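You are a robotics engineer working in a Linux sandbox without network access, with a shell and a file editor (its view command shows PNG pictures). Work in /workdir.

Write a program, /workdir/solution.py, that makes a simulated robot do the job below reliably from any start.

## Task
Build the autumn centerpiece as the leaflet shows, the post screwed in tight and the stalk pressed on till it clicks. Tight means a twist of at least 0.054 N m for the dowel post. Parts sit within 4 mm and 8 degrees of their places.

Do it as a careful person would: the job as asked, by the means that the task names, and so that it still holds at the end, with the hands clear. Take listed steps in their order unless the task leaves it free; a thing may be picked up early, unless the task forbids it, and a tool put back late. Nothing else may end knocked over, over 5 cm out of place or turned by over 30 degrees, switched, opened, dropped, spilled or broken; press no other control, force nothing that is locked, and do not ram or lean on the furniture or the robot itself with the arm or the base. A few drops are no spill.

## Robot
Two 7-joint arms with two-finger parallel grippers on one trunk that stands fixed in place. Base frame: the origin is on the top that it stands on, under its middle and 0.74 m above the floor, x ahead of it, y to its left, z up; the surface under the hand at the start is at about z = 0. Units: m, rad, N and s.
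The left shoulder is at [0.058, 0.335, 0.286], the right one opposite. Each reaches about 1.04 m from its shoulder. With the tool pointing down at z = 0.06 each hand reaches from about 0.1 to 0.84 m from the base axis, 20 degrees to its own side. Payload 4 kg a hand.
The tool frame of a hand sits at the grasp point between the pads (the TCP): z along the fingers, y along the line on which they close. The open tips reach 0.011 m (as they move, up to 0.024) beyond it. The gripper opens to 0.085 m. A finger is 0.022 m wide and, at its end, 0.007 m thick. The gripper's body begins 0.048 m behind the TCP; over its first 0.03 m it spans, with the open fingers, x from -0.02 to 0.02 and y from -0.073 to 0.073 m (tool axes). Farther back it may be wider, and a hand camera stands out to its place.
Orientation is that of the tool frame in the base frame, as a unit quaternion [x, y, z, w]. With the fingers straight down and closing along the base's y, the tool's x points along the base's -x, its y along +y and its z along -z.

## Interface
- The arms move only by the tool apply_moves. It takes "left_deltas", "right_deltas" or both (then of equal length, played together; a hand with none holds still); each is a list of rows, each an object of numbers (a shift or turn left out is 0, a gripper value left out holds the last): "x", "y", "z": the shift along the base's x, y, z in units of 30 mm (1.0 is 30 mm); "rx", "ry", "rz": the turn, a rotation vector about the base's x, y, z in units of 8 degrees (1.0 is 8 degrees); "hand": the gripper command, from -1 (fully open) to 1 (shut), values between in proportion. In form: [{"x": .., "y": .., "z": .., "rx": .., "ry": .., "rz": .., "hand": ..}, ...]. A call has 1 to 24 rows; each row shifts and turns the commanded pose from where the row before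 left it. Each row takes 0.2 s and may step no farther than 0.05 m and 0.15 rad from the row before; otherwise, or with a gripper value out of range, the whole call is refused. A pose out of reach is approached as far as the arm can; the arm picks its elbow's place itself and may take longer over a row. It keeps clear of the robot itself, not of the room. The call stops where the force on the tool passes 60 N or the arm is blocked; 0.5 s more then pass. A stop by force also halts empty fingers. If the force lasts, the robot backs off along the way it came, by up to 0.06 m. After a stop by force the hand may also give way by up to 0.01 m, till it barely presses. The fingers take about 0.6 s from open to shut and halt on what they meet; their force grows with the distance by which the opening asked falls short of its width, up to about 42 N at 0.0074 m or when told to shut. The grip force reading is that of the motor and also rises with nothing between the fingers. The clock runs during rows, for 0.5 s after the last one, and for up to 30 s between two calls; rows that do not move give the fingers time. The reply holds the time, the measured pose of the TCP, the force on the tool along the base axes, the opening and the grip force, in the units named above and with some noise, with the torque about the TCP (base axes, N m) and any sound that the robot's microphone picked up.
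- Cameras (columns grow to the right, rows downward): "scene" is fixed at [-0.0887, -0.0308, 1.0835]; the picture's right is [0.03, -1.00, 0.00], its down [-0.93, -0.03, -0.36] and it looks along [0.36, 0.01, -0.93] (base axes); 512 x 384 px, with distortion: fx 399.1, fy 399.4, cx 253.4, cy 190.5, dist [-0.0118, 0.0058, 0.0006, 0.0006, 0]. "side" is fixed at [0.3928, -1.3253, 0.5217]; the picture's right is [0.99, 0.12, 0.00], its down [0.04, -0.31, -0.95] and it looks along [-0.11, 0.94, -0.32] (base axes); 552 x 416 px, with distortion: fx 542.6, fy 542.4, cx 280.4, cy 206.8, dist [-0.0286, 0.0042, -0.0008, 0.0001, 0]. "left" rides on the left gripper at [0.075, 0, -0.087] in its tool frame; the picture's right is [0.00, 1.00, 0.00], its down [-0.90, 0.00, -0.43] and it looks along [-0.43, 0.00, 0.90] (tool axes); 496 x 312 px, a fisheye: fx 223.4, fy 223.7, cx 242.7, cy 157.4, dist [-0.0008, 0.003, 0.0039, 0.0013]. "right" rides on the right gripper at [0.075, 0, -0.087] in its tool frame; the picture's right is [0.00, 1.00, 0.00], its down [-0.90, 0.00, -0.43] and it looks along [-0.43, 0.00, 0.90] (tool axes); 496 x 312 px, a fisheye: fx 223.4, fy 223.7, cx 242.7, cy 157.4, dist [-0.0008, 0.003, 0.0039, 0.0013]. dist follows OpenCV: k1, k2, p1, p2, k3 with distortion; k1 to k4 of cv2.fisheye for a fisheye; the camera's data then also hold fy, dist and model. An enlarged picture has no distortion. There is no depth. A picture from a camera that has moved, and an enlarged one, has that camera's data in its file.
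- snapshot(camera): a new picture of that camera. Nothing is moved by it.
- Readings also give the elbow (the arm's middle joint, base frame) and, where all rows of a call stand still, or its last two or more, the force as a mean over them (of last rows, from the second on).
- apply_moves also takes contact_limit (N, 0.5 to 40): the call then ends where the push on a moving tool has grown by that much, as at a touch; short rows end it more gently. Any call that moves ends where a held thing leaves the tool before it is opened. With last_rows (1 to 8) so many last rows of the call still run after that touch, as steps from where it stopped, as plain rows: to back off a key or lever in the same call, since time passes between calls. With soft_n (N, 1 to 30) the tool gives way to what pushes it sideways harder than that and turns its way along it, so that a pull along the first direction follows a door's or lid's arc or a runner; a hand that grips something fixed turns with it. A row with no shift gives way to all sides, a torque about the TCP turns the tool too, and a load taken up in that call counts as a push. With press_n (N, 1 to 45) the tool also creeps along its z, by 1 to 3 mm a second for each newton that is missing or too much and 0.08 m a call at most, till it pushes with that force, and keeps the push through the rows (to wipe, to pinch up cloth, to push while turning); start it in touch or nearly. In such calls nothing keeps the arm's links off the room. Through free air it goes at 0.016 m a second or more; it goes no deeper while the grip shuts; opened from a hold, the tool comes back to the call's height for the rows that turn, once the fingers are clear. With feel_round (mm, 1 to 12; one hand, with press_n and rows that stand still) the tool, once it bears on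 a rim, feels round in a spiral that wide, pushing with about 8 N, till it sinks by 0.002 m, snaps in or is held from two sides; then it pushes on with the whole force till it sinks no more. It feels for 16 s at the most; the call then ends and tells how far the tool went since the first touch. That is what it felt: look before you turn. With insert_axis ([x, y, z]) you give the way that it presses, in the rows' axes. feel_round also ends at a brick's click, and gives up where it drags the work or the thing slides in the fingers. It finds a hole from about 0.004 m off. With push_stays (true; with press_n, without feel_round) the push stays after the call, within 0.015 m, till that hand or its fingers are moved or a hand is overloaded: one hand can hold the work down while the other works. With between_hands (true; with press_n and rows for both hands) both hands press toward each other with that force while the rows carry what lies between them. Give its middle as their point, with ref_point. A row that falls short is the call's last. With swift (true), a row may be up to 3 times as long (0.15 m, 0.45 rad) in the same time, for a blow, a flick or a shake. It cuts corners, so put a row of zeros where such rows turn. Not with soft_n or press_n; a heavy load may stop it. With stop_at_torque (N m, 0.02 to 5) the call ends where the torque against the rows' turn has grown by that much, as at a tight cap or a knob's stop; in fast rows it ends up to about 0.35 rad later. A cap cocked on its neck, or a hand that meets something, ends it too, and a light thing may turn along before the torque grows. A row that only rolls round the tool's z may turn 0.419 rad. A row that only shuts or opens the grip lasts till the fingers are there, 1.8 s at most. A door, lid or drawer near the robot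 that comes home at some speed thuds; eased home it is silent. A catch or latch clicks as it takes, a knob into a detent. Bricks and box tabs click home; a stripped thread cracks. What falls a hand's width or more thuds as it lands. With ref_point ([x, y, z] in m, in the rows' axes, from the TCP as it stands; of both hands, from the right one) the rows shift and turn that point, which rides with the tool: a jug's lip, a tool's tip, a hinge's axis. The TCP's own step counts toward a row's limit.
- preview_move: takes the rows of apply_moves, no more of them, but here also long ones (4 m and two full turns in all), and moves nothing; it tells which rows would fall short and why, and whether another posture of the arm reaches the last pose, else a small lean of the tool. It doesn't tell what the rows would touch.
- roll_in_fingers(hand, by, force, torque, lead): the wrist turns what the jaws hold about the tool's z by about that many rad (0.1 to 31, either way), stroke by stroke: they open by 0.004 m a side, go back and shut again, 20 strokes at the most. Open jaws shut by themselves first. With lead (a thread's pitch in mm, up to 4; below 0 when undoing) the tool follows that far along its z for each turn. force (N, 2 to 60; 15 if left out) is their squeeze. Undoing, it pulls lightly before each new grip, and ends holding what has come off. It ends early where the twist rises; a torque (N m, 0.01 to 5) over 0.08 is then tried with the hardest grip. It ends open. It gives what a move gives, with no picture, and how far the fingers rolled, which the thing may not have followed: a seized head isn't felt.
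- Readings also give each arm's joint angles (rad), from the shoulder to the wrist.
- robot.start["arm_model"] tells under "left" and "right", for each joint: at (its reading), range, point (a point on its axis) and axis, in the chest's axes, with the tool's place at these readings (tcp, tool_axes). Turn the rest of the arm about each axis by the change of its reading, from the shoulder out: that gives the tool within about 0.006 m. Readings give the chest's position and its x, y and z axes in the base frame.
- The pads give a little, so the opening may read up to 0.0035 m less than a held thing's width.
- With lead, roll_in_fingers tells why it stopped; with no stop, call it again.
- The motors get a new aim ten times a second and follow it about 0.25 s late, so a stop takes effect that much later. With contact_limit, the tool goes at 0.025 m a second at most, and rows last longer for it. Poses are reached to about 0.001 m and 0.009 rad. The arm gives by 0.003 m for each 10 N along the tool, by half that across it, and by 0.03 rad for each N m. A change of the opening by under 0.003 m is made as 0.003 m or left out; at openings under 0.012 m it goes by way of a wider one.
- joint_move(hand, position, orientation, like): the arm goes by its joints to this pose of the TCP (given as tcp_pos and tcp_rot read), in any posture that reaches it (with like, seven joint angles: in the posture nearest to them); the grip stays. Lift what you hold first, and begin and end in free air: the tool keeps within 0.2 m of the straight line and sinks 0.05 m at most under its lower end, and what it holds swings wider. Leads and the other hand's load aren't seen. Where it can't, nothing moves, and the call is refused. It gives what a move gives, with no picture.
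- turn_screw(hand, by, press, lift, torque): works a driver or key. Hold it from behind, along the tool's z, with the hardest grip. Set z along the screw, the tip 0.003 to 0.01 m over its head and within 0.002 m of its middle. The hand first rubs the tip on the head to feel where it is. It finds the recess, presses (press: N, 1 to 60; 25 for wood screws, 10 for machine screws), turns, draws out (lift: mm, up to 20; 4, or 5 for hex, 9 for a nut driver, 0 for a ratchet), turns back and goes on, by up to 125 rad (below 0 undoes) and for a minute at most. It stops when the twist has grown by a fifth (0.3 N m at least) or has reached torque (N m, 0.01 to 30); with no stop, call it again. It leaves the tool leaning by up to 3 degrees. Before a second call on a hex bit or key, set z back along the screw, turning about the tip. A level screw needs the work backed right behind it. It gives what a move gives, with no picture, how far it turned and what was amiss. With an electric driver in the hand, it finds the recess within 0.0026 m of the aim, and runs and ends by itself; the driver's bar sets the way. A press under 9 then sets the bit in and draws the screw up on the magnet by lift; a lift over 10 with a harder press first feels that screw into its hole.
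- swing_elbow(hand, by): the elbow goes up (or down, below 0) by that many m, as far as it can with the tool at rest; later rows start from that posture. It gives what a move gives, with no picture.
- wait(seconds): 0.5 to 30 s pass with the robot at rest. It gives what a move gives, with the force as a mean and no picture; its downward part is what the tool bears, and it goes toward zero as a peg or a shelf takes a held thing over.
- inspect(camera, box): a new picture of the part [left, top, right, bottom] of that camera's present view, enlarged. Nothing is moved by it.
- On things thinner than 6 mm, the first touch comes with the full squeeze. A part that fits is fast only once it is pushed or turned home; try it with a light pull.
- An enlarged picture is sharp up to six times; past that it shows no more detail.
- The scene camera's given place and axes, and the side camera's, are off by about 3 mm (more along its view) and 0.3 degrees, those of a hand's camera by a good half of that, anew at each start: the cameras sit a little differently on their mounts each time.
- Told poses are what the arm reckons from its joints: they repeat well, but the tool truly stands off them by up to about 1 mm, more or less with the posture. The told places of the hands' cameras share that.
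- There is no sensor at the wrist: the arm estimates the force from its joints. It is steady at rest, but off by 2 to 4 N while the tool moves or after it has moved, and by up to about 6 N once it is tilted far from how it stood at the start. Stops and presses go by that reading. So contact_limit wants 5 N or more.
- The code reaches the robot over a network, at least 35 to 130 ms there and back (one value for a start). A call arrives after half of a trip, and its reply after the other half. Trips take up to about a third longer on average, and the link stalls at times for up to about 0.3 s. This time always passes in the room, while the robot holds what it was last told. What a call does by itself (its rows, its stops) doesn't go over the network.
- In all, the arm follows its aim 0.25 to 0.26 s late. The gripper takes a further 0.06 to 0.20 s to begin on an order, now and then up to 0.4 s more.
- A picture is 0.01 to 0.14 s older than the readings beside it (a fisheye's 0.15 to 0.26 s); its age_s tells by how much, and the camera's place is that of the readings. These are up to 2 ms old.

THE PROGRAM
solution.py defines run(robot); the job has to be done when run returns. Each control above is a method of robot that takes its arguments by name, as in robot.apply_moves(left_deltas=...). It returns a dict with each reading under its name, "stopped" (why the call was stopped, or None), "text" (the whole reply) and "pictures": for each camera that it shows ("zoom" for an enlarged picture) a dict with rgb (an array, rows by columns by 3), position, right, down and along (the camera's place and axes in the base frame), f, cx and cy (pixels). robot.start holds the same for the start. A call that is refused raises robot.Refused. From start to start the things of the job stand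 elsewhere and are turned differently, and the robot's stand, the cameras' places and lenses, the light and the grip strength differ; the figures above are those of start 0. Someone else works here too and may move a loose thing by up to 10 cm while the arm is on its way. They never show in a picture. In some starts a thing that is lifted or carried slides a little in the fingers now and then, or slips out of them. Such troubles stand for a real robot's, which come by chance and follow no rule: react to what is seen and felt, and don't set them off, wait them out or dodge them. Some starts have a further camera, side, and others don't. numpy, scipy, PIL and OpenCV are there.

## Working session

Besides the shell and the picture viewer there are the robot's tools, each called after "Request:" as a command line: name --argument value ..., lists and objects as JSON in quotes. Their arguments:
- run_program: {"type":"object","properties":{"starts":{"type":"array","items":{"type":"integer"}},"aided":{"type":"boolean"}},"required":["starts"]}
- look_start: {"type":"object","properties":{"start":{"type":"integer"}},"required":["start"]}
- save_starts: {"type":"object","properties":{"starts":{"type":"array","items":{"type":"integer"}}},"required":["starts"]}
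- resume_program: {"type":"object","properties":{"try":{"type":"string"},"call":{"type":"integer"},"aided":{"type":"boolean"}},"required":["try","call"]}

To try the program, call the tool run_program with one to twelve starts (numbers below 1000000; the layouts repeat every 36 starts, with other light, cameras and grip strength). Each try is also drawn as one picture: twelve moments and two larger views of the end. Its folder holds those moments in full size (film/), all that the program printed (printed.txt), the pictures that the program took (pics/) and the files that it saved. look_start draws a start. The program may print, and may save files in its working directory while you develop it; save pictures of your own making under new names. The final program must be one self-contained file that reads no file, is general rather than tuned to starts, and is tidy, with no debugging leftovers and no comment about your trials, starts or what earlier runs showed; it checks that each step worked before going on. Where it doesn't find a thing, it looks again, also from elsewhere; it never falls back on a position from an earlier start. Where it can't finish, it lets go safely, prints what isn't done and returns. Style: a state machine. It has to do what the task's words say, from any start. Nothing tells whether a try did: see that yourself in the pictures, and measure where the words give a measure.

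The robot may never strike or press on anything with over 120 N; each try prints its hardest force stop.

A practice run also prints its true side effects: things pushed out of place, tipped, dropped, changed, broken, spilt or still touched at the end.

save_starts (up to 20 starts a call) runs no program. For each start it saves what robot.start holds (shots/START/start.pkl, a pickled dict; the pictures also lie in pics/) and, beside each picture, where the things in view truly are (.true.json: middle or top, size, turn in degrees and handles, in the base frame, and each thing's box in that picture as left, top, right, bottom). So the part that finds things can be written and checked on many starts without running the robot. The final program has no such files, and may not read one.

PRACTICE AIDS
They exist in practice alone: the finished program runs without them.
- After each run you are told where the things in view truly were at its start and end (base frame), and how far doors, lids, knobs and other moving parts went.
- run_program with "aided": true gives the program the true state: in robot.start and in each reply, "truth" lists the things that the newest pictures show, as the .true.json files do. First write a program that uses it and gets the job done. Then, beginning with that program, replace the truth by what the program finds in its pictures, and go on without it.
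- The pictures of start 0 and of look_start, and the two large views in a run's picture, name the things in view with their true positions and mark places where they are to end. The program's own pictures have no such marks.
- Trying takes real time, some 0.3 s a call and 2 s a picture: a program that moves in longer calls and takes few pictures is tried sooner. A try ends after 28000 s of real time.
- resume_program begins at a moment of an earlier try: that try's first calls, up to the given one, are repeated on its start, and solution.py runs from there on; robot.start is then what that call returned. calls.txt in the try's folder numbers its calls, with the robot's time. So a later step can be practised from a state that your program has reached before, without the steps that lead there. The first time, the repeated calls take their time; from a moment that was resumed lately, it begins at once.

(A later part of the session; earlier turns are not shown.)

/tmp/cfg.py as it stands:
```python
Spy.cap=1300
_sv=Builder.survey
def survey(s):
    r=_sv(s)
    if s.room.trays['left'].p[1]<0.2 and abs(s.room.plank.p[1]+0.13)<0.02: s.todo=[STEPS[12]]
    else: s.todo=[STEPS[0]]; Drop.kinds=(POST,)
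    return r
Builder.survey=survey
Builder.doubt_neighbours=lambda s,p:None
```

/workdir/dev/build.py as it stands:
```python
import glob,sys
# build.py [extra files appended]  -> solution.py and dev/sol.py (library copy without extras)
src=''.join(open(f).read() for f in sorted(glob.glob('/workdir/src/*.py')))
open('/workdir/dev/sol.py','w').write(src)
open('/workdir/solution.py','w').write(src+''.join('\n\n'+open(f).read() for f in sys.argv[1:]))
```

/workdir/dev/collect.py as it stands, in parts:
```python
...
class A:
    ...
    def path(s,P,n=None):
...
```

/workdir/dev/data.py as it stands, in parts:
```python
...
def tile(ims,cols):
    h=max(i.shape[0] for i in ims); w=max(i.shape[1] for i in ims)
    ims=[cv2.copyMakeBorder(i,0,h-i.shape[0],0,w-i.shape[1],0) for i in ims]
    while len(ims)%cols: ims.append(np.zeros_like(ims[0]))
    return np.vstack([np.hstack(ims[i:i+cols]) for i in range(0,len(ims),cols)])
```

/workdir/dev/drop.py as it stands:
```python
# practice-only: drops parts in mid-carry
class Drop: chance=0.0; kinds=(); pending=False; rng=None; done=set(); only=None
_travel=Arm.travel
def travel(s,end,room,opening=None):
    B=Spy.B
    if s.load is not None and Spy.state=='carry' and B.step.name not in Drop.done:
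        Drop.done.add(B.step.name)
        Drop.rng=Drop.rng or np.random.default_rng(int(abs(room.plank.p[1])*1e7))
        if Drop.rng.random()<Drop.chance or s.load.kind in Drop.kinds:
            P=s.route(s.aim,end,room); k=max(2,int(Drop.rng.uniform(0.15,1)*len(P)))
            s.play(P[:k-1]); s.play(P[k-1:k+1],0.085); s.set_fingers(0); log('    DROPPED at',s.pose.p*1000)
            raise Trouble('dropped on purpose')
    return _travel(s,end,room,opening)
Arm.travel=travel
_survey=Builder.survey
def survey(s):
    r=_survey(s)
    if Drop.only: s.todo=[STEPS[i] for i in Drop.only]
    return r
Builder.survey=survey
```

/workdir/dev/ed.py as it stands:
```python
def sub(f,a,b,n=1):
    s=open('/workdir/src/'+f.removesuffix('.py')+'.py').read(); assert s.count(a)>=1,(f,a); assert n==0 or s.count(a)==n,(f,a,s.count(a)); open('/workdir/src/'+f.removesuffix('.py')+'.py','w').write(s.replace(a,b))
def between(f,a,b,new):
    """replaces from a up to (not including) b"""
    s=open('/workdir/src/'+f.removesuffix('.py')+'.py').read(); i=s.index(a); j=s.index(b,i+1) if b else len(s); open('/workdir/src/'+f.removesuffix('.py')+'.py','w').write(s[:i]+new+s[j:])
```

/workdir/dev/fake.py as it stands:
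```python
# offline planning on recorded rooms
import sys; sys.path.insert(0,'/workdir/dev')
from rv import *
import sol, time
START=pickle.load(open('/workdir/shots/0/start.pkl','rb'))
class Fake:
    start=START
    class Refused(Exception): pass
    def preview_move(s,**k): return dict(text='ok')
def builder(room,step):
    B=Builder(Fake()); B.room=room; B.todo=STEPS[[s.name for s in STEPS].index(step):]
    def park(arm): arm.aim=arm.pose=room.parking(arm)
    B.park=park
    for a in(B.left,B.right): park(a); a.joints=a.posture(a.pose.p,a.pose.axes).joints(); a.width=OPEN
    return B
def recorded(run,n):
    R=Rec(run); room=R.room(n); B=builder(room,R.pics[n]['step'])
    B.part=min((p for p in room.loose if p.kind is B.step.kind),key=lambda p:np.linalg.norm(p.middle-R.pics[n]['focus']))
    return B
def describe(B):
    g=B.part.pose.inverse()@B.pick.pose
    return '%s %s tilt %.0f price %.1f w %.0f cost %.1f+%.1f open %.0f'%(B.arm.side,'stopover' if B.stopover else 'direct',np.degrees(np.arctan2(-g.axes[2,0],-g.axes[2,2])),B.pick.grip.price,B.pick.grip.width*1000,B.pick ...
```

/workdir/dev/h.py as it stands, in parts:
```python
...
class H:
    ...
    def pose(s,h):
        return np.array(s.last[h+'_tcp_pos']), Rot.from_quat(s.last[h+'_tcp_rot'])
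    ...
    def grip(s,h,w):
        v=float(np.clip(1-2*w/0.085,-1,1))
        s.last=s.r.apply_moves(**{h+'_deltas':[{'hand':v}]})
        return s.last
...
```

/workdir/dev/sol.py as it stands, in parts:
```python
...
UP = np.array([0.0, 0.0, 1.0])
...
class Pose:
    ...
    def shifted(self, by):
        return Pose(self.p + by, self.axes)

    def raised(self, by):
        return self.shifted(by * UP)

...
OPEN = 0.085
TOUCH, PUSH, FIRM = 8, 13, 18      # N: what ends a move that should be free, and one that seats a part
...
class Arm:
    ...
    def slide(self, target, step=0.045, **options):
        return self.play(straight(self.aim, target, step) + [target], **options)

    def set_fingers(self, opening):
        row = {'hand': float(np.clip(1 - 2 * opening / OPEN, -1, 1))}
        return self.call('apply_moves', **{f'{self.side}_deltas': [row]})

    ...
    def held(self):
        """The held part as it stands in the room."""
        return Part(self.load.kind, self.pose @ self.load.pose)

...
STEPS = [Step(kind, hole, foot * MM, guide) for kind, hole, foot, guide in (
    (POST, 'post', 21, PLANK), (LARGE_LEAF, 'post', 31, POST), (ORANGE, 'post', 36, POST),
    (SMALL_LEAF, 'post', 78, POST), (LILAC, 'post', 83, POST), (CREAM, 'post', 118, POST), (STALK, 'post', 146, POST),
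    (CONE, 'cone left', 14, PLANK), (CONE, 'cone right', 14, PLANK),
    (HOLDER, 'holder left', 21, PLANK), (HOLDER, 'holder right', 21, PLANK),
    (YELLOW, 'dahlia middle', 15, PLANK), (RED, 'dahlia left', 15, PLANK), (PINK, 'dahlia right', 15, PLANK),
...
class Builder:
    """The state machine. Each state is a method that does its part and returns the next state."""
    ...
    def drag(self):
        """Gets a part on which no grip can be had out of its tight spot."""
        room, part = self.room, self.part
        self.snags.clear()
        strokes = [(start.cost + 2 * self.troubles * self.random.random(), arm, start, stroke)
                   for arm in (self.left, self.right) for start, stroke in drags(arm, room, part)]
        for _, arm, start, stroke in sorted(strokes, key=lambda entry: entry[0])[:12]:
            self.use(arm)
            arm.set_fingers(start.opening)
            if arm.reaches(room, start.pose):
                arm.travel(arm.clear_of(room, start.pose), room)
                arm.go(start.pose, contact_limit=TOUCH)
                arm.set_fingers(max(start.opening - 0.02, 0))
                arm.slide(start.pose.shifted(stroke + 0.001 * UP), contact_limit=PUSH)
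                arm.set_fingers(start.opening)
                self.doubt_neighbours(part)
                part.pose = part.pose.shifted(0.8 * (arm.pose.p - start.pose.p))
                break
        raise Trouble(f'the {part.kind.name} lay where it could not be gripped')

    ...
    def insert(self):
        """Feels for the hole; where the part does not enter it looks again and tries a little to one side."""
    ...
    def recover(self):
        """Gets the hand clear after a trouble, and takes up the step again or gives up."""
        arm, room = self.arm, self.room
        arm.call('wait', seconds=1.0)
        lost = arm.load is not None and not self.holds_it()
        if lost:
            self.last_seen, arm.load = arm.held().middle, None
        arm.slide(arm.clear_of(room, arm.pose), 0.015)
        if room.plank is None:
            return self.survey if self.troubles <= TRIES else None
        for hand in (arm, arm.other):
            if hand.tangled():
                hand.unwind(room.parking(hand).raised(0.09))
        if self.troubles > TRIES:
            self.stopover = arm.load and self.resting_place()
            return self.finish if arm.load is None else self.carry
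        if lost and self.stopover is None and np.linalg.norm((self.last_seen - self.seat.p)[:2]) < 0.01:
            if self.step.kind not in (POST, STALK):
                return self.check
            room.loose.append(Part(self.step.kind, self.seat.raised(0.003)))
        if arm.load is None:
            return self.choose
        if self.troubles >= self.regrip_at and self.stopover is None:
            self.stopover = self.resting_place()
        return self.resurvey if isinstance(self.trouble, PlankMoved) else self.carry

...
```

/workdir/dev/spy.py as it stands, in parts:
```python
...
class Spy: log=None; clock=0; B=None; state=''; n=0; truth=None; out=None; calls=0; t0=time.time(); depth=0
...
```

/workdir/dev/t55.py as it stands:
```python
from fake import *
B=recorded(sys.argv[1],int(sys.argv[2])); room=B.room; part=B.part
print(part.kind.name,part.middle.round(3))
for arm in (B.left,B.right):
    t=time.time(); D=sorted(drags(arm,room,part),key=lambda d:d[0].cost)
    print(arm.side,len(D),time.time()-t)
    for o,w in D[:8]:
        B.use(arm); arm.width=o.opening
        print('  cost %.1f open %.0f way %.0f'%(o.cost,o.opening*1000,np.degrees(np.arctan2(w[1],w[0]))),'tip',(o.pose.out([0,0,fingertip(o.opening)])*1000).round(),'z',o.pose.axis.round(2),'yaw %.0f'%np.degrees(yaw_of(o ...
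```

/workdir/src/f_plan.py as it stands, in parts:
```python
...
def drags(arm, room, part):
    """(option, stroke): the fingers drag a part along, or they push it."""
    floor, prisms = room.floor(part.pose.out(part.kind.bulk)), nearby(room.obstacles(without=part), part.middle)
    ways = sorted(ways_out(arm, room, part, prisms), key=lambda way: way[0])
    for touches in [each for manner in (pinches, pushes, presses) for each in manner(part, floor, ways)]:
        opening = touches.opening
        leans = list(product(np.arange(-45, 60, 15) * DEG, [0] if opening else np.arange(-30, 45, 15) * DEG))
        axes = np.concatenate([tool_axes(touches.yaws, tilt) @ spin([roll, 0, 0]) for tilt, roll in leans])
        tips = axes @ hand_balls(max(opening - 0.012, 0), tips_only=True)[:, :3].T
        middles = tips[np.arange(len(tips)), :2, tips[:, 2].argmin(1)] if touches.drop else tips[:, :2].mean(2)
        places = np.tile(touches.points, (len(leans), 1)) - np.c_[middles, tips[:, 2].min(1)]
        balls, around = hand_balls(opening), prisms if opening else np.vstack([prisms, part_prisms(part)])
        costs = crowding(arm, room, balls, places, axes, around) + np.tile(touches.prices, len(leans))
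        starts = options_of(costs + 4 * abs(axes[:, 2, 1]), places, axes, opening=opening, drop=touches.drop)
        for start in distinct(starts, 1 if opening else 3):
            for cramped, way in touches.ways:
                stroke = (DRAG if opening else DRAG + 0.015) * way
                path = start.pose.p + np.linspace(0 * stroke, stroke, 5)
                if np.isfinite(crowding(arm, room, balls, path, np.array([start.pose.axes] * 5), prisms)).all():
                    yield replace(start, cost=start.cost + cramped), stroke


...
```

```bash
cd /workdir/dev; cat > /tmp/e2.py <<'EOF'
from ed import *
sub('f_plan','''        middles = tips[np.arange(len(tips)), :2, tips[:, 2].argmin(1)] if touches.drop else tips[:, :2].mean(2)
        places = np.tile(touches.points, (len(leans), 1)) - np.c_[middles, tips[:, 2].min(1)]
''','''        touching = tips[:, 2:] < tips[:, 2:].min(2, keepdims=True) + (0.001 if touches.drop else np.inf)
        middles = (tips[:, :2] * touching).sum(2) / touching.sum(2)
        places = np.tile(touches.points, (len(leans), 1)) - np.c_[middles, tips[:, 2].min(1)]
''')
sub('g_job','''                arm.set_fingers(max(start.opening - 0.02, 0))
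                arm.slide(start.pose.shifted(stroke + 0.001 * UP), contact_limit=PUSH)
''','''                arm.set_fingers(max(start.opening - 0.02, 0))
                if start.drop:
                    arm.slide(start.pose.raised(-start.drop), 0.001, contact_limit=TOUCH)
                arm.slide(arm.aim.shifted(stroke + 0.001 * UP * (not start.drop)), contact_limit=PUSH)
''')
sub('g_job','''        if lost:
            self.last_seen, arm.load = arm.held().middle, None
''','''        if lost:
            self.last_seen, arm.load = arm.held().middle, None
            arm.set_fingers(min(max(arm.width, self.pick.grip.span) + 0.006, OPEN))
''') if 0 else None
EOF
PYTHONPATH=. python3 /tmp/e2.py; cd ..; python3 dev/build.py; cd dev; python3 t55.py 037_start63 31; grep -n "slipped" -B12 -A12 ../runs/037_start61/log.txt | cut -c1-220 | head -90
```

```text
post [0.5  0.14 0.  ]
left 5 11.202342987060547
  cost 41.0 open 0 way -120 tip [500. 145.  21.] z [ 0.46  0.57 -0.68] yaw -139 True
  cost 41.7 open 0 way -120 tip [498. 126.  21.] z [ 0.3  -0.67 -0.68] yaw 124 True
  cost 41.9 open 0 way -120 tip [505. 143.  21.] z [ 0.68  0.26 -0.68] yaw -169 True
  cost 43.0 open 0 way 180 tip [500. 145.  21.] z [ 0.46  0.57 -0.68] yaw -139 True
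  cost 44.0 open 0 way 180 tip [505. 143.  21.] z [ 0.68  0.26 -0.68] yaw -169 True
right 5 5.7975852489471436
  cost 46.2 open 0 way -120 tip [506. 136.  20.] z [ 0.71 -0.   -0.71] yaw 180 True
  cost 46.2 open 0 way -120 tip [503. 128.  21.] z [ 0.59 -0.43 -0.68] yaw 154 True
  cost 50.5 open 0 way 180 tip [506. 136.  20.] z [ 0.71 -0.   -0.71] yaw 180 True
  cost 50.6 open 0 way 180 tip [503. 128.  21.] z [ 0.59 -0.43 -0.68] yaw 154 True
  cost 50.7 open 0 way 180 tip [503. 128.  21.] z [ 0.59 -0.43 -0.68] yaw -26 True
25-  117 == post at post #61 real 328
26-  117    search #61
27-  120     ~~ moved dowel post [446.0 330.0 113.0] -> [516.0 211.0   5.0] tilt 0 90 yaw -90.0 -30.0
28-  120 == post at post #64 real 333
29-  129     locate post pics [22, 23] 0.67(0.67)+0.43 err [-0.5  0.0 -0.7] tilt 89/90
30-  129     plan left  tilt -60 price 18.8 w 10 cost 29.9+0.5 open 15 drop 0 #72
31-  158     load d[-0.6 -0.0 -0.5] 0.7deg post pics [26] 0.68(0.68)+0.50 err [-0.0  0.1 -0.9] tilt 90/90
32-  176     guide plank pics [27, 28] 1.50(1.39)+0.46 err [-1.2 -0.6 -0.2] tilt 0/0
33-  176     load d[0.5 0.0 0.4] 0.4deg post pics [29] 0.75(0.75)+0.50 err [-1.5 -0.5 -0.0] tilt 0/0
34-  182     load d[-0.4  0.1 -0.4] 0.4deg post pics [30] 0.76(0.76)+0.50 err [-0.9 -0.4  0.1] tilt 0/1
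35-  182     guide plank pics [27, 28, 30] 1.32(1.09)+0.91 err [-1.3 -0.6 -0.2] tilt 0/0
36-  187     insert foot z 24.0 F [-2.3  1.7  3.5] w 9.3 #100
37:  188 !!! lower: the post has slipped
38-  188    recover #101
39-  191 == post at post #103 real 420
40-  193     apply_moves #105 stopped in row 3 (left hand): the held thing left the tool  F [ 0.1  0.3 -0.1] z 170.0
41-  193 !!! locate: the left arm was stopped on its way: stopped in row 3 (left hand): the held thing left the tool; the commanded pose is now the measured one
42-  193    recover #105
43-  196 == post at post #107 real 427
44-  211     ~~ moved dowel post [242.0  -9.0 114.0] -> [238.0  -9.0  93.0] tilt 1 0 yaw -141.0 -138.0
45-  214     locate post pics [31, 32] 0.93(0.77)+0.50 err [-0.8 -0.4 -0.8] tilt 0/0
46-  222     plan left  tilt -0 price 0.0 w 10 cost 0.0+0.0 open 26 drop 0 #121
47-  239     lower foot z 22.2 F [-1.1  2.2 13.0] w 9.9 #129
48-  239    screw #129
49-  302     roll_in_fingers #130  fingers rolled: 17.802|strokes: 6 F [ 0.5 -1.0 -0.4] z 154.1
```

```bash
cd /workdir/runs/037_start61; ls; sed -n 96,108p calls.txt | cut -c1-300; python3 - <<'EOF'
import pickle
import sys
sys.path.insert(0,'/workdir/dev')
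EOF
grep -n "" /workdir/dev/drop.py
```

```text
calls.txt
film
film.png
log.txt
pics
printed.txt
rec.pkl
solution.py
96 180.8 s apply_moves
97 181.8 s apply_moves
98 181.8 s inspect
99 183.6 s apply_moves
100 186.9 s apply_moves
101 188.5 s apply_moves
102 190.1 s wait
103 191.0 s apply_moves
104 192.3 s swing_elbow
105 193.2 s apply_moves
106 194.8 s wait
107 196.1 s apply_moves
108 199.7 s apply_moves
1:# practice-only: drops parts in mid-carry
2:class Drop: chance=0.0; kinds=(); pending=False; rng=None; done=set(); only=None
3:_travel=Arm.travel
4:def travel(s,end,room,opening=None):
5:    B=Spy.B
6:    if s.load is not None and Spy.state=='carry' and B.step.name not in Drop.done:
7:        Drop.done.add(B.step.name)
8:        Drop.rng=Drop.rng or np.random.default_rng(int(abs(room.plank.p[1])*1e7))
9:        if Drop.rng.random()<Drop.chance or s.load.kind in Drop.kinds:
10:            P=s.route(s.aim,end,room); k=max(2,int(Drop.rng.uniform(0.15,1)*len(P)))
11:            s.play(P[:k-1]); s.play(P[k-1:k+1],0.085); s.set_fingers(0); log('    DROPPED at',s.pose.p*1000)
12:            raise Trouble('dropped on purpose')
13:    return _travel(s,end,room,opening)
14:Arm.travel=travel
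15:_survey=Builder.survey
16:def survey(s):
17:    r=_survey(s)
18:    if Drop.only: s.todo=[STEPS[i] for i in Drop.only]
19:    return r
20:Builder.survey=survey
```

```bash
cd /workdir/dev; cat > /tmp/e3.py <<'EOF'
from ed import *
sub('g_job','''            self.last_seen, arm.load = arm.held().middle, None
''','''            self.last_seen, arm.load = arm.held().middle, None
            arm.set_fingers(max(self.place.opening, arm.width))     # they may have shut on something else
''')
EOF
PYTHONPATH=. python3 /tmp/e3.py; cd ..; python3 dev/build.py dev/spy.py dev/drop.py /tmp/cfg.py
```

```text
(no output)
```

Request:
run_program --starts '[63,61]' --aided true

```text
start 63: the program ran to its end; ended at 654 s after 356 calls; force stops 0; side effects: none; picture: runs/038_start63/film.png
truly, at the start (base frame, m): centerpiece plank middle [0.288, 0.015, 0.016], turned 46.0 degrees; large wooden leaf middle [0.345, 0.291, 0.021], turned -90.0 degrees; orange wooden pumpkin middle [0.162, 0.299, 0.021], turned -174.0 degrees; small wooden leaf middle [0.347, -0.221, 0.021], turned -90.0 degrees; lilac wooden pumpkin middle [0.226, -0.234, 0.027], turned -112.0 degrees; cream wooden pumpkin middle [0.415, 0.277, 0.023], turned 139.0 degrees; candle holder middle [0.201, 0.219, 0.016], turned 92.0 degrees; dinner candle middle [0.445, 0.402, 0.063], turned -90.0 degrees; pegged pine cone middle [0.348, 0.433, 0.044], turned 54.0 degrees; candle holder middle [0.464, -0.426, 0.017], turned 175.0 degrees; dinner candle middle [0.445, -0.33, 0.063], turned -90.0 degrees; pegged pine cone middle [0.411, -0.248, 0.044], turned -52.0 degrees; red silk dahlia middle [0.258, 0.424, 0.04], turned -93.0 degrees; yellow silk dahlia middle [0.148, -0.287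, 0.031], turned 73.0 degrees; pink silk dahlia middle [0.151, -0.371, 0.031], turned 0.0 degrees; dowel post middle [0.445, 0.33, 0.078], turned -90.0 degrees
truly, at the end (base frame, m): centerpiece plank middle [0.288, 0.015, 0.016], turned 46.0 degrees; large wooden leaf middle [0.345, 0.291, 0.021], turned -90.0 degrees; orange wooden pumpkin middle [0.162, 0.299, 0.021], turned -174.0 degrees; small wooden leaf middle [0.347, -0.221, 0.021], turned -90.0 degrees; lilac wooden pumpkin middle [0.226, -0.234, 0.027], turned -112.0 degrees; cream wooden pumpkin middle [0.415, 0.277, 0.023], turned 139.0 degrees; candle holder middle [0.201, 0.219, 0.016], turned 92.0 degrees; dinner candle middle [0.445, 0.402, 0.063], turned -90.0 degrees; pegged pine cone middle [0.348, 0.433, 0.044], turned 54.0 degrees; candle holder middle [0.464, -0.426, 0.017], turned 175.0 degrees; dinner candle middle [0.445, -0.33, 0.063], turned -90.0 degrees; pegged pine cone middle [0.411, -0.248, 0.044], turned -52.0 degrees; red silk dahlia middle [0.258, 0.424, 0.04], turned -93.0 degrees; yellow silk dahlia middle [0.148, -0.287, 0.031], turned 73.0 degrees; pink silk dahlia middle [0.151, -0.371, 0.031], turned 0.0 degrees; dowel post middle [0.277, 0.026, 0.09], turned -13.0 degrees

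start 61: the program ran to its end; ended at 368 s after 141 calls; force stops 0; side effects: none; picture: runs/038_start61/film.png
truly, at the start (base frame, m): centerpiece plank middle [0.25, 0.005, 0.016], turned 151.0 degrees; large wooden leaf middle [0.345, 0.291, 0.021], turned -90.0 degrees; orange wooden pumpkin middle [0.248, 0.245, 0.03], turned 105.0 degrees; small wooden leaf middle [0.347, -0.221, 0.021], turned -90.0 degrees; lilac wooden pumpkin middle [0.09, -0.205, 0.018], turned 4.0 degrees; cream wooden pumpkin middle [0.421, 0.25, 0.023], turned 8.0 degrees; candle holder middle [0.14, 0.264, 0.016], turned 39.0 degrees; dinner candle middle [0.445, 0.402, 0.063], turned -90.0 degrees; pegged pine cone middle [0.347, 0.402, 0.044], turned -90.0 degrees; candle holder middle [0.524, -0.331, 0.017], turned -88.0 degrees; dinner candle middle [0.445, -0.33, 0.063], turned -90.0 degrees; pegged pine cone middle [0.486, -0.272, 0.044], turned 92.0 degrees; red silk dahlia middle [0.255, 0.402, 0.04], turned -90.0 degrees; yellow silk dahlia middle [0.246, -0.299, 0.04], turned 8.0 degrees; pink silk dahlia middle [0.226, -0.379, 0.04], turned -1.0 degrees; dowel post middle [0.445, 0.33, 0.078], turned -90.0 degrees
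truly, at the end (base frame, m): centerpiece plank middle [0.25, 0.004, 0.016], turned 151.0 degrees; large wooden leaf middle [0.345, 0.291, 0.021], turned -90.0 degrees; orange wooden pumpkin middle [0.248, 0.245, 0.03], turned 105.0 degrees; small wooden leaf middle [0.347, -0.221, 0.021], turned -90.0 degrees; lilac wooden pumpkin middle [0.09, -0.205, 0.018], turned 4.0 degrees; cream wooden pumpkin middle [0.421, 0.25, 0.023], turned 8.0 degrees; candle holder middle [0.14, 0.264, 0.016], turned 39.0 degrees; dinner candle middle [0.445, 0.402, 0.063], turned -90.0 degrees; pegged pine cone middle [0.347, 0.402, 0.044], turned -90.0 degrees; candle holder middle [0.524, -0.331, 0.017], turned -88.0 degrees; dinner candle middle [0.445, -0.33, 0.063], turned -90.0 degrees; pegged pine cone middle [0.486, -0.272, 0.044], turned 92.0 degrees; red silk dahlia middle [0.255, 0.402, 0.04], turned -90.0 degrees; yellow silk dahlia middle [0.246, -0.299, 0.04], turned 8.0 degrees; pink silk dahlia middle [0.226, -0.379, 0.04], turned -1.0 degrees; dowel post middle [0.243, -0.009, 0.09], turned -131.0 degrees
```

```bash
cd /workdir; cut -c1-200 runs/038_start63/log.txt | tail -50; cut -c1-200 runs/038_start61/log.txt | tail -22
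```

```text
  374     load d[-0.3 -0.0 -0.4] 0.2deg post pics [56] 0.85(0.85)+0.50 err [ 2.0 -1.9  0.8] tilt 0/20
  374     guide plank pics [43, 44, 56] 1.28(1.17)+0.91 err [-0.3  0.2 -1.2] tilt 0/0
  379     apply_moves #239 stopped in row 13 (right hand): touch  F [-2.8 -0.7  2.4] z 88.4
  383     load d[ 0.1 -0.0 -0.8] 0.6deg post pics [57] 0.83(0.83)+0.50 err [ 2.3 -1.5  1.5] tilt 1/21
  383     guide plank pics [43, 44, 57] 1.30(1.17)+0.90 err [-0.2  0.1 -1.1] tilt 0/0
  388     apply_moves #245 stopped in row 13 (right hand): touch  F [-2.8  0.2  3.2] z 88.3
  391     load d[-0.8 -0.0 -0.4] 0.0deg post pics [58] 0.84(0.84)+0.50 err [ 1.7 -2.2  2.1] tilt 0/22
  391     guide plank pics [43, 44, 58] 1.26(1.10)+0.90 err [-0.3  0.2 -1.2] tilt 0/0
  391 !!! insert: the post does not go in
  391    recover #249
  400     guide plank pics [59, 60] 1.26(1.19)+0.92 err [-0.2  0.2 -0.8] tilt 0/0
  400     load d[ 0.2 -0.0 -0.9] 0.7deg post pics [61] 0.73(0.73)+0.50 err [ 2.1 -1.4  1.5] tilt 1/23
  405     load d[ 0.1 -0.0 -0.6] 0.5deg post pics [62] 0.81(0.81)+0.50 err [ 1.9 -2.4  2.1] tilt 1/22
  405     guide plank pics [59, 60, 62] 1.19(1.08)+0.93 err [-0.3  0.3 -0.9] tilt 0/0
  410     apply_moves #265 stopped in row 13 (right hand): touch  F [-2.8  0.6  1.8] z 86.6
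  414     load d[-1.2  0.0 -0.3] 0.2deg post pics [63] 0.77(0.77)+0.50 err [ 2.2 -2.5  3.4] tilt 0/25
  414     guide plank pics [59, 60, 63] 1.16(1.02)+0.90 err [-0.3  0.4 -1.1] tilt 0/0
  418     apply_moves #271 stopped in row 12 (right hand): touch  F [-2.7 -0.2  1.3] z 85.5
  422     load d[  2.5   0.1 -19.3] 18.9deg post pics [64] 0.86(0.86)+0.50 err [ 0.7 -0.4  2.9] tilt 19/28
  422     guide plank pics [59, 60, 64] 1.14(0.99)+0.86 err [-0.3  0.4 -1.1] tilt 0/0
  422 !!! insert: the post has turned in the fingers
  422    recover #275
  442     load d[ 0.4 -0.0 -1.6] 1.8deg post pics [65] 0.76(0.76)+0.50 err [ 3.0 -0.2  0.3] tilt 92/99
  442    set_down #285
  445     apply_moves #287 stopped in row 8 (right hand): touch  F [-0.7 -0.8  2.8] z 24.7
  445    leave #287
  447 == post at post #289 real 412
  451     ~~ moved dowel post [ 393.0 -101.0   24.0] -> [ 394.0 -104.0    5.0] tilt 99 90 yaw -64.0 -89.0
  453     locate post pics [66, 67] 0.97(0.97)+0.42 err [ 1.3 -0.3 -0.4] tilt 90/90
  453     plan right  tilt 60 price 10.1 w 10 cost 13.3+0.0 open 26 drop 0 #297
  478     load d[0.4 0.3 0.3] 0.4deg post pics [70] 0.96(0.96)+0.50 err [ 0.3 -0.2 -0.7] tilt 90/90
  498     guide plank pics [71, 72] 1.30(1.19)+0.89 err [-0.0  0.4 -1.0] tilt 0/0
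  498     load d[-1.0  0.0  0.7] 0.9deg post pics [73] 0.79(0.79)+0.50 err [0.5 0.0 1.1] tilt 1/0
  502     load d[ 0.0 -0.0  0.3] 0.2deg post pics [74] 0.85(0.85)+0.50 err [0.0 0.9 0.6] tilt 0/1
  502     guide plank pics [71, 72, 74] 1.25(1.15)+0.90 err [-0.1  0.4 -1.0] tilt 0/0
  507     insert foot z 24.4 F [-3.9 -0.8  5.1] w 9.6 #325
  509     apply_moves #326 stopped in row 5 (right hand): touch  F [-3.6 -0.7  0.5] z 91.4
  509     lower foot z 24.3 F [-3.6 -0.7  0.5] w 9.6 #326
  509    leave #326
  512 == post at post #328 real 472
  528     ~~ moved dowel post [277.0  25.0 114.0] -> [277.0  26.0  93.0] tilt 1 0 yaw -15.0 -17.0
  531     locate post pics [75, 76] 0.91(0.73)+0.50 err [ 0.2 -1.0 -0.6] tilt 0/0
  531     plan left  tilt 0 price 0.0 w 10 cost 0.0+0.0 open 26 drop 0 #340
  546     apply_moves #348 stopped in row 4 (left hand): touch  F [0.3 1.8 0.8] z 157.3
  546     lower foot z 22.8 F [0.3 1.8 0.8] w 9.6 #348
  546    screw #348
  608     roll_in_fingers #349  fingers rolled: 17.453|strokes: 6 F [-0.2  1.2 -0.3] z 154.5
  631     roll_in_fingers #350 the twist at the wrist rose to the torque asked for fingers rolled: 1.239|strokes: 3 F [-0.1  0.7  0.7] z 154.1
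  642     roll_in_fingers #351 the twist at the wrist rose to the torque asked for fingers rolled: 0.035|strokes: 2 F [0.4 0.9 0.5] z 153.7
  654 END 0 real 575
  143 == post at post #71 real 131
  151     locate post pics [22, 23] 0.80(0.78)+0.41 err [-0.8 -0.3 -1.4] tilt 89/90
  151     plan right  tilt -90 price 14.4 w 10 cost 18.0+2.3 open 26 drop 0 #79
  171     load d[ 0.0  0.0 -0.1] 0.1deg post pics [26] 0.68(0.68)+0.50 err [ 0.4 -0.6 -1.5] tilt 90/90
  185     guide plank pics [27, 28] 1.40(1.26)+0.47 err [-0.5 -0.3 -1.0] tilt 0/0
  185     load d[-0.1  0.1  0.2] 0.1deg post pics [29] 0.68(0.68)+0.50 err [-0.0 -0.3 -2.0] tilt 91/91
  213     load d[ 0.3  0.2 -0.7] 0.6deg post pics [30] 0.70(0.70)+0.50 err [-0.5  1.8 -0.2] tilt 0/0
  213     guide plank pics [27, 28, 30] 1.13(0.69)+0.70 err [-0.6 -0.1 -0.6] tilt 0/0
  218     insert foot z 24.3 F [ 0.3 -2.3  5.6] w 9.0 #113
  219     apply_moves #114 stopped in row 5 (right hand): touch  F [-0.3 -2.5  1.3] z 88.3
  219     lower foot z 24.1 F [-0.3 -2.5  1.3] w 9.0 #114
  219    leave #114
  223 == post at post #116 real 204
  232     ~~ moved dowel post [243.0 -10.0 115.0] -> [243.0  -9.0  93.0] tilt 0 0 yaw -133.0 -134.0
  235     locate post pics [31, 32] 0.96(0.81)+0.50 err [-1.1  0.1 -1.2] tilt 0/0
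  235     plan right  tilt -0 price 0.0 w 10 cost 0.0+0.0 open 26 drop 0 #126
  248     lower foot z 22.1 F [-2.4 -1.8 14.9] w 9.9 #133
  248    screw #133
  310     roll_in_fingers #134  fingers rolled: 15.184|strokes: 6 F [-0.7  0.8  0.8] z 155.3
  345     roll_in_fingers #135 the twist at the wrist rose to the torque asked for fingers rolled: 3.386|strokes: 4 F [-0.5 -0.2  1.3] z 154.4
  356     roll_in_fingers #136 the twist at the wrist rose to the torque asked for fingers rolled: 0.035|strokes: 2 F [-0.3  0.6  0.0] z 154.3
  368 END 0 real 307
```

```bash
cd /workdir; cut -c1-200 runs/038_start63/log.txt | sed -n 18,75p
```

```text
   82 == post at post #37 real 89
   93     locate post pics [16, 17] 0.80(0.63)+0.50 err [-0.1 -0.5 -0.4] tilt 0/0
   93     plan left  tilt -0 price 0.0 w 10 cost 0.0+0.0 open 26 drop 0 #47
  106     load d[-0.1 -0.2  0.5] 0.2deg post pics [20] 0.83(0.83)+0.50 err [ 0.3  0.2 -1.1] tilt 0/0
  114     DROPPED at [290.1  20.8 190.6]
  114 !!! carry: dropped on purpose
  114    recover #60
  117 == post at post #63 real 117
  117    search #63
  133     ~~ moved dowel post [445.0 330.0 113.0] -> [223.0  22.0  36.0] tilt 0 90 yaw -90.0 131.0
  150 == post at post #77 real 138
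  171     locate post pics [23, 24] 0.80(0.77)+0.42 err [ 0.7  0.6 -0.7] tilt 90/90
  171     plan right  tilt 60 price 10.1 w 10 cost 12.8+0.0 open 26 drop 0 #90
  198     load d[-0.2  0.5  0.3] 0.4deg post pics [27] 0.80(0.80)+0.50 err [ 0.2  0.6 -0.1] tilt 89/90
  215     guide plank pics [28, 29] 1.40(1.38)+0.94 err [-0.0  0.0 -1.0] tilt 0/0
  215     load d[-0.1  0.0  0.3] 0.2deg post pics [30] 0.96(0.96)+0.50 err [-0.2  0.1 -0.2] tilt 0/1
  219     load d[-1.1 -0.0  0.9] 1.1deg post pics [31] 0.89(0.89)+0.50 err [-0.7  0.1  0.2] tilt 1/1
  219     guide plank pics [28, 29, 31] 1.37(1.32)+0.94 err [-0.1  0.1 -1.0] tilt 0/0
  224     apply_moves #120 stopped in row 11 (right hand): touch  F [-2.1  0.0  1.9] z 97.7
  224     load d[ 0.6  0.0 -0.4] 0.6deg post pics [32] 0.86(0.86)+0.50 err [-0.6  0.7 -0.7] tilt 1/3
  224     guide plank pics [28, 29, 32] 1.35(1.29)+0.94 err [-0.1  0.1 -1.1] tilt 0/0
  229     apply_moves #124 stopped in row 11 (right hand): touch  F [-1.6 -1.4  1.9] z 97.4
  229     load d[ 0.1 -0.0 -0.2] 0.2deg post pics [33] 0.84(0.84)+0.50 err [-0.3  0.1 -0.7] tilt 0/4
  229     guide plank pics [28, 29, 33] 1.37(1.32)+0.94 err [-0.1  0.1 -1.1] tilt 0/0
  234     apply_moves #128 stopped in row 11 (right hand): touch  F [-1.7  0.3  2.9] z 97.6
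  234     load d[ 0.4 -0.0 -0.6] 0.6deg post pics [34] 0.84(0.84)+0.50 err [ 0.6 -0.2 -0.8] tilt 1/6
  234     guide plank pics [28, 29, 34] 1.36(1.31)+0.94 err [-0.1  0.1 -1.1] tilt 0/0
  239     apply_moves #132 stopped in row 12 (right hand): touch  F [-2.0  0.0  1.3] z 96.7
  239     load d[ 0.9  0.0 -1.3] 1.5deg post pics [35] 0.89(0.89)+0.50 err [ 0.6  0.4 -0.0] tilt 1/5
  239     guide plank pics [28, 29, 35] 1.37(1.32)+0.94 err [-0.1  0.1 -1.0] tilt 0/0
  244     apply_moves #136 stopped in row 11 (right hand): touch  F [-1.1 -0.4  2.1] z 96.8
  244     load d[ 0.1 -0.1 -0.6] 0.5deg post pics [36] 0.87(0.87)+0.50 err [-0.0  0.1 -0.7] tilt 1/6
  244     guide plank pics [28, 29, 36] 1.35(1.28)+0.94 err [-0.1  0.1 -1.1] tilt 0/0
  249     apply_moves #140 stopped in row 11 (right hand): touch  F [-1.6  0.7  2.4] z 96.2
  249     load d[ 0.4  0.0 -0.7] 0.8deg post pics [37] 0.86(0.86)+0.50 err [-0.1 -0.3 -0.8] tilt 1/6
  249     guide plank pics [28, 29, 37] 1.36(1.31)+0.94 err [-0.1  0.1 -1.0] tilt 0/0
  254     apply_moves #144 stopped in row 11 (right hand): touch  F [-2.9  0.2  2.9] z 95.8
  254     load d[ 0.2 -0.1 -0.7] 0.7deg post pics [38] 0.88(0.88)+0.50 err [ 0.4  0.5 -0.8] tilt 1/6
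  254     guide plank pics [28, 29, 38] 1.36(1.29)+0.94 err [-0.1  0.1 -1.0] tilt 0/0
  260     apply_moves #148 stopped in row 12 (right hand): touch  F [-3.7 -0.4  2.7] z 95.5
  260     load d[ 0.1  0.1 -0.3] 0.4deg post pics [39] 0.85(0.85)+0.50 err [ 0.5 -0.1  0.3] tilt 0/7
  260     guide plank pics [28, 29, 39] 1.35(1.27)+0.94 err [-0.1  0.1 -1.0] tilt 0/0
  265     apply_moves #152 stopped in row 11 (right hand): touch  F [-3.0  1.5  2.2] z 95.2
  265     load d[ 0.2  0.0 -0.9] 0.8deg post pics [40] 0.85(0.85)+0.50 err [0.4 0.1 0.2] tilt 1/8
  265     guide plank pics [28, 29, 40] 1.35(1.26)+0.94 err [-0.1  0.1 -1.1] tilt 0/0
  270     apply_moves #156 stopped in row 11 (right hand): touch  F [-3.1  0.0  1.5] z 94.8
  270     load d[ 0.4  0.0 -0.8] 0.9deg post pics [41] 0.88(0.88)+0.50 err [ 0.0 -0.3  0.2] tilt 1/8
  270     guide plank pics [28, 29, 41] 1.34(1.23)+0.94 err [-0.1  0.1 -1.1] tilt 0/0
  275     apply_moves #160 stopped in row 11 (right hand): touch  F [-2.3 -0.2  1.1] z 94.4
  275     load d[ 0.0 -0.0 -0.5] 0.4deg post pics [42] 0.84(0.84)+0.50 err [-0.1  0.1  0.3] tilt 1/8
  275     guide plank pics [28, 29, 42] 1.33(1.22)+0.95 err [-0.1  0.1 -1.1] tilt 0/0
  276 !!! insert: the post has turned in the fingers
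  276    recover #162
  285     guide plank pics [43, 44] 1.36(1.35)+0.93 err [-0.1  0.0 -1.0] tilt 0/0
  285     load d[ 1.2 -0.0 -0.7] 1.0deg post pics [45] 0.98(0.98)+0.50 err [-0.1 -0.1 -1.4] tilt 1/7
  290     load d[ 0.0  0.0 -0.1] 0.1deg post pics [46] 0.97(0.97)+0.50 err [ 0.4  0.7 -0.9] tilt 0/6
  290     guide plank pics [43, 44, 46] 1.31(1.23)+0.94 err [-0.1  0.1 -1.0] tilt 0/0
  294     apply_moves #179 stopped in row 12 (right hand): touch  F [-3.0  0.3  1.9] z 93.5
```

```bash
cd /workdir; cut -c1-160 runs/037_start63/log.txt | sed -n 18,36p; cat > /tmp/cfg2.py <<'EOF'
Spy.cap=1300
_sv=Builder.survey
def survey(s):
    r=_sv(s)
    s.todo=[STEPS[0]]
    return r
Builder.survey=survey
EOF
python3 dev/build.py dev/spy.py /tmp/cfg2.py; sed -n 60,90p runs/037_start63/calls.txt
```

```text
   84 == post at post #37 real 301
   95     locate post pics [16, 17] 0.80(0.62)+0.50 err [-0.1 -0.5 -0.3] tilt 0/0
   95     plan left  tilt 0 price 0.0 w 10 cost 0.0+0.0 open 26 drop 0 #47
  109     load d[ 0.0 -0.8  0.2] 0.4deg post pics [20] 0.84(0.84)+0.50 err [ 0.6  0.2 -1.4] tilt 0/0
  115     DROPPED at [413.2 181.2 189.9]
  115 !!! carry: dropped on purpose
  115    recover #60
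  118 == post at post #62 real 333
  118    search #62
  121     ~~ moved dowel post [444.0 330.0 113.0] -> [496.0 144.0   5.0] tilt 0 90 yaw -90.0 -7.0
  126 == post at post #68 real 347
  137     locate post pics [23, 24] 0.76(0.72)+0.43 err [ 1.0 -0.1 -1.3] tilt 90/90
  137     plan left  tilt 8 price 0.0 w 10 cost 0.0+0.0 open 26 drop 0 #75
  137    drag #75
  195 !!! drag: the post lay where it could not be gripped
  195    recover #87
  197 == post at post #89 real 436
  222     FAILED post pics [27] -0.09(0.12)+0.19 err [-56.1 -98.1  -1.6] tilt 97/90
  222 !!! locate: the post is not where it was
60 115.2 s apply_moves
61 116.8 s wait
62 117.7 s apply_moves
63 117.9 s preview_move
64 121.1 s apply_moves
65 121.1 s inspect
66 123.2 s preview_move
67 126.0 s apply_moves
68 126.0 s inspect
69 128.5 s preview_move
70 131.5 s apply_moves
71 134.2 s apply_moves
72 134.2 s inspect
73 136.6 s apply_moves
74 136.7 s inspect
75 143.1 s inspect
76 168.8 s apply_moves
77 171.9 s apply_moves
78 173.3 s apply_moves
79 173.4 s preview_move
80 177.0 s apply_moves
81 180.6 s apply_moves
82 183.9 s apply_moves
83 187.2 s apply_moves
84 189.9 s apply_moves
85 190.7 s apply_moves
86 194.0 s apply_moves
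87 194.8 s apply_moves
88 196.3 s wait
89 197.4 s apply_moves
90 198.7 s swing_elbow
```

Request:
resume_program --try "037_start63" --call 66 --aided true

```text
start 63: the program crashed; ended at 123 s after 0 calls; force stops 0; side effects: none; picture: runs/039_start63/film.png
truly, at the start (base frame, m): centerpiece plank middle [0.288, 0.015, 0.016], turned 46.0 degrees; large wooden leaf middle [0.345, 0.291, 0.021], turned -90.0 degrees; orange wooden pumpkin middle [0.162, 0.299, 0.021], turned -174.0 degrees; small wooden leaf middle [0.347, -0.221, 0.021], turned -90.0 degrees; lilac wooden pumpkin middle [0.226, -0.234, 0.027], turned -112.0 degrees; cream wooden pumpkin middle [0.415, 0.277, 0.023], turned 139.0 degrees; candle holder middle [0.201, 0.219, 0.016], turned 92.0 degrees; dinner candle middle [0.445, 0.402, 0.063], turned -90.0 degrees; pegged pine cone middle [0.348, 0.433, 0.044], turned 54.0 degrees; candle holder middle [0.464, -0.426, 0.017], turned 175.0 degrees; dinner candle middle [0.445, -0.33, 0.063], turned -90.0 degrees; pegged pine cone middle [0.411, -0.248, 0.044], turned -52.0 degrees; red silk dahlia middle [0.258, 0.424, 0.04], turned -93.0 degrees; yellow silk dahlia middle [0.148, -0.287, 0.031], turned 73.0 degrees; pink silk dahlia middle [0.151, -0.371, 0.031], turned 0.0 degrees; dowel post middle [0.445, 0.33, 0.078], turned -90.0 degrees
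truly, at the end (base frame, m): centerpiece plank middle [0.288, 0.015, 0.016], turned 46.0 degrees; large wooden leaf middle [0.345, 0.291, 0.021], turned -90.0 degrees; orange wooden pumpkin middle [0.162, 0.299, 0.021], turned -174.0 degrees; small wooden leaf middle [0.347, -0.221, 0.021], turned -90.0 degrees; lilac wooden pumpkin middle [0.226, -0.234, 0.027], turned -112.0 degrees; cream wooden pumpkin middle [0.415, 0.277, 0.023], turned 139.0 degrees; candle holder middle [0.201, 0.219, 0.016], turned 92.0 degrees; dinner candle middle [0.445, 0.402, 0.063], turned -90.0 degrees; pegged pine cone middle [0.348, 0.433, 0.044], turned 54.0 degrees; candle holder middle [0.464, -0.426, 0.017], turned 175.0 degrees; dinner candle middle [0.445, -0.33, 0.063], turned -90.0 degrees; pegged pine cone middle [0.411, -0.248, 0.044], turned -52.0 degrees; red silk dahlia middle [0.258, 0.424, 0.04], turned -93.0 degrees; yellow silk dahlia middle [0.148, -0.287, 0.031], turned 73.0 degrees; pink silk dahlia middle [0.151, -0.371, 0.031], turned 0.0 degrees; dowel post middle [0.496, 0.144, 0.005], turned -7.0 degrees
Traceback (most recent call last):
  File "solution.py", line 2596, in run
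    Spy.B=Builder(Tap(robot))
          ~~~~~~~^^^^^^^^^^^^
  File "solution.py", line 1880, in __init__
    self.left, self.right = Arm(robot, 'left'), Arm(robot, 'right')
                            ~~~^^^^^^^^^^^^^^^
  File "solution.py", line 1351, in __init__
    self.lens = robot.start['pictures'][side]
                ~~~~~~~~~~~~~~~~~~~~~~~^^^^^^
KeyError: 'left'
```

```bash
cd /workdir; tail -30 dev/spy.py; cat >> /tmp/cfg2.py <<'EOF'
_run=run
def run(robot):
    r=robot.wait(seconds=0.5)
    r['pictures']={c:robot.snapshot(camera=c)['pictures'][c] for c in ('left','right')}
    r.setdefault('truth',[])
    robot.start=r
    _run(robot)
EOF
python3 dev/build.py dev/spy.py /tmp/cfg2.py
```

```text
        except Exception as e: log('    (hook failed)',name,repr(e))
        return r
    f.__name__=name; setattr(Builder,name,f)
def after_survey(s,_):
    for p in s.room.loose:
        c=[x for x in FITS if x[1].pose is p.pose][0]; log('    survey',p.kind.name,'%.2f'%c[1].score,vs_truth(p.kind,p.pose,[t for P in c[2] for t in P.truth or []]))
    log('    missing',[k.name for k in s.missing()],'cast',s.left.cast*100,s.right.cast*100); FITS.clear()
def after_load(s,before):
    now=s.arm.load.pose; note('load d%s %.1fdeg'%((now.p-before.p)*1000,np.degrees(np.arccos(min(1,now.axis@before.axis)))),s.arm.load.kind,s.arm.held().pose)
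def after_guide(s,_): note('guide',s.step.guide,FITS[-1][1].pose)
def after_plan(s,_):
    g=s.part.pose.inverse()@s.pick.pose; log('    plan',s.arm.side,'stopover' if s.stopover else '','tilt %.0f'%np.degrees(np.arctan2(-g.axes[2,0],-g.axes[2,2])),'price %.1f w %.0f'%(s.pick.grip.price,s.pick.grip.width*1000),'cost %.1f+%.1f open %.0f drop %.0f'%(s.pick.cost,s.place.cost,s.pick.opening*1000,s.place.drop*1000),'#%d'%Spy.calls)
def after_depth(s,_):
    if s.arm.load: log('    %s foot z %.1f'%(Spy.state,s.arm.held().pose.p[2]*1000),'F',Spy.F[s.arm.side],'w %.1f'%(s.arm.width*1000),'#%d'%Spy.calls)
for n in('review','abandon','drag','calibrate','done','resurvey','choose','search','grasp','carry','screw','press','release','set_down','leave','recover'): spy(n)
spy('survey',after_survey); spy('locate',lambda s,_:note('locate',s.part.kind,s.part.pose)); spy('plan',after_plan)
spy('insert',after_depth); spy('lower',after_depth); spy('check',lambda s,_:note('check',FITS[-1][0],FITS[-1][1].pose))
spy('see_load',after_load,False); spy('see_guide',after_guide,False)
TRIES=9
_finish=Builder.finish
def finish(s):
    if not s.todo or s.todo[0].kind is POST: return _finish(s)
    print('SKIP',s.step.name); s.todo.pop(0); s.troubles=0; s.last_seen=None; return s.choose
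Builder.finish=finish
def run(robot):
    Spy.B=Builder(Tap(robot))
    try: Spy.B.run()
    except TimeUp: log('!!! time is up')
    except Exception: log(traceback.format_exc()); raise
    log('END',len(Spy.B.todo),'real %.0f'%(time.time()-Spy.t0))
```

Request:
resume_program --try "037_start63" --call 66 --aided true

```text
start 63: the program ran to its end; ended at 628 s after 212 calls; force stops 0; side effects: none; picture: runs/040_start63/film.png
truly, at the start (base frame, m): centerpiece plank middle [0.288, 0.015, 0.016], turned 46.0 degrees; large wooden leaf middle [0.345, 0.291, 0.021], turned -90.0 degrees; orange wooden pumpkin middle [0.162, 0.299, 0.021], turned -174.0 degrees; small wooden leaf middle [0.347, -0.221, 0.021], turned -90.0 degrees; lilac wooden pumpkin middle [0.226, -0.234, 0.027], turned -112.0 degrees; cream wooden pumpkin middle [0.415, 0.277, 0.023], turned 139.0 degrees; candle holder middle [0.201, 0.219, 0.016], turned 92.0 degrees; dinner candle middle [0.445, 0.402, 0.063], turned -90.0 degrees; pegged pine cone middle [0.348, 0.433, 0.044], turned 54.0 degrees; candle holder middle [0.464, -0.426, 0.017], turned 175.0 degrees; dinner candle middle [0.445, -0.33, 0.063], turned -90.0 degrees; pegged pine cone middle [0.411, -0.248, 0.044], turned -52.0 degrees; red silk dahlia middle [0.258, 0.424, 0.04], turned -93.0 degrees; yellow silk dahlia middle [0.148, -0.287, 0.031], turned 73.0 degrees; pink silk dahlia middle [0.151, -0.371, 0.031], turned 0.0 degrees; dowel post middle [0.445, 0.33, 0.078], turned -90.0 degrees
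truly, at the end (base frame, m): centerpiece plank middle [0.287, 0.014, 0.016], turned 45.0 degrees; large wooden leaf middle [0.345, 0.291, 0.021], turned -90.0 degrees; orange wooden pumpkin middle [0.162, 0.299, 0.021], turned -174.0 degrees; small wooden leaf middle [0.347, -0.221, 0.021], turned -90.0 degrees; lilac wooden pumpkin middle [0.226, -0.234, 0.027], turned -112.0 degrees; cream wooden pumpkin middle [0.415, 0.277, 0.023], turned 139.0 degrees; candle holder middle [0.201, 0.219, 0.016], turned 92.0 degrees; dinner candle middle [0.445, 0.402, 0.063], turned -90.0 degrees; pegged pine cone middle [0.348, 0.433, 0.044], turned 54.0 degrees; candle holder middle [0.464, -0.426, 0.017], turned 175.0 degrees; dinner candle middle [0.445, -0.33, 0.063], turned -90.0 degrees; pegged pine cone middle [0.411, -0.248, 0.044], turned -52.0 degrees; red silk dahlia middle [0.258, 0.424, 0.04], turned -93.0 degrees; yellow silk dahlia middle [0.148, -0.287, 0.031], turned 73.0 degrees; pink silk dahlia middle [0.151, -0.371, 0.031], turned 0.0 degrees; dowel post middle [0.496, 0.144, 0.005], turned -7.0 degrees
```

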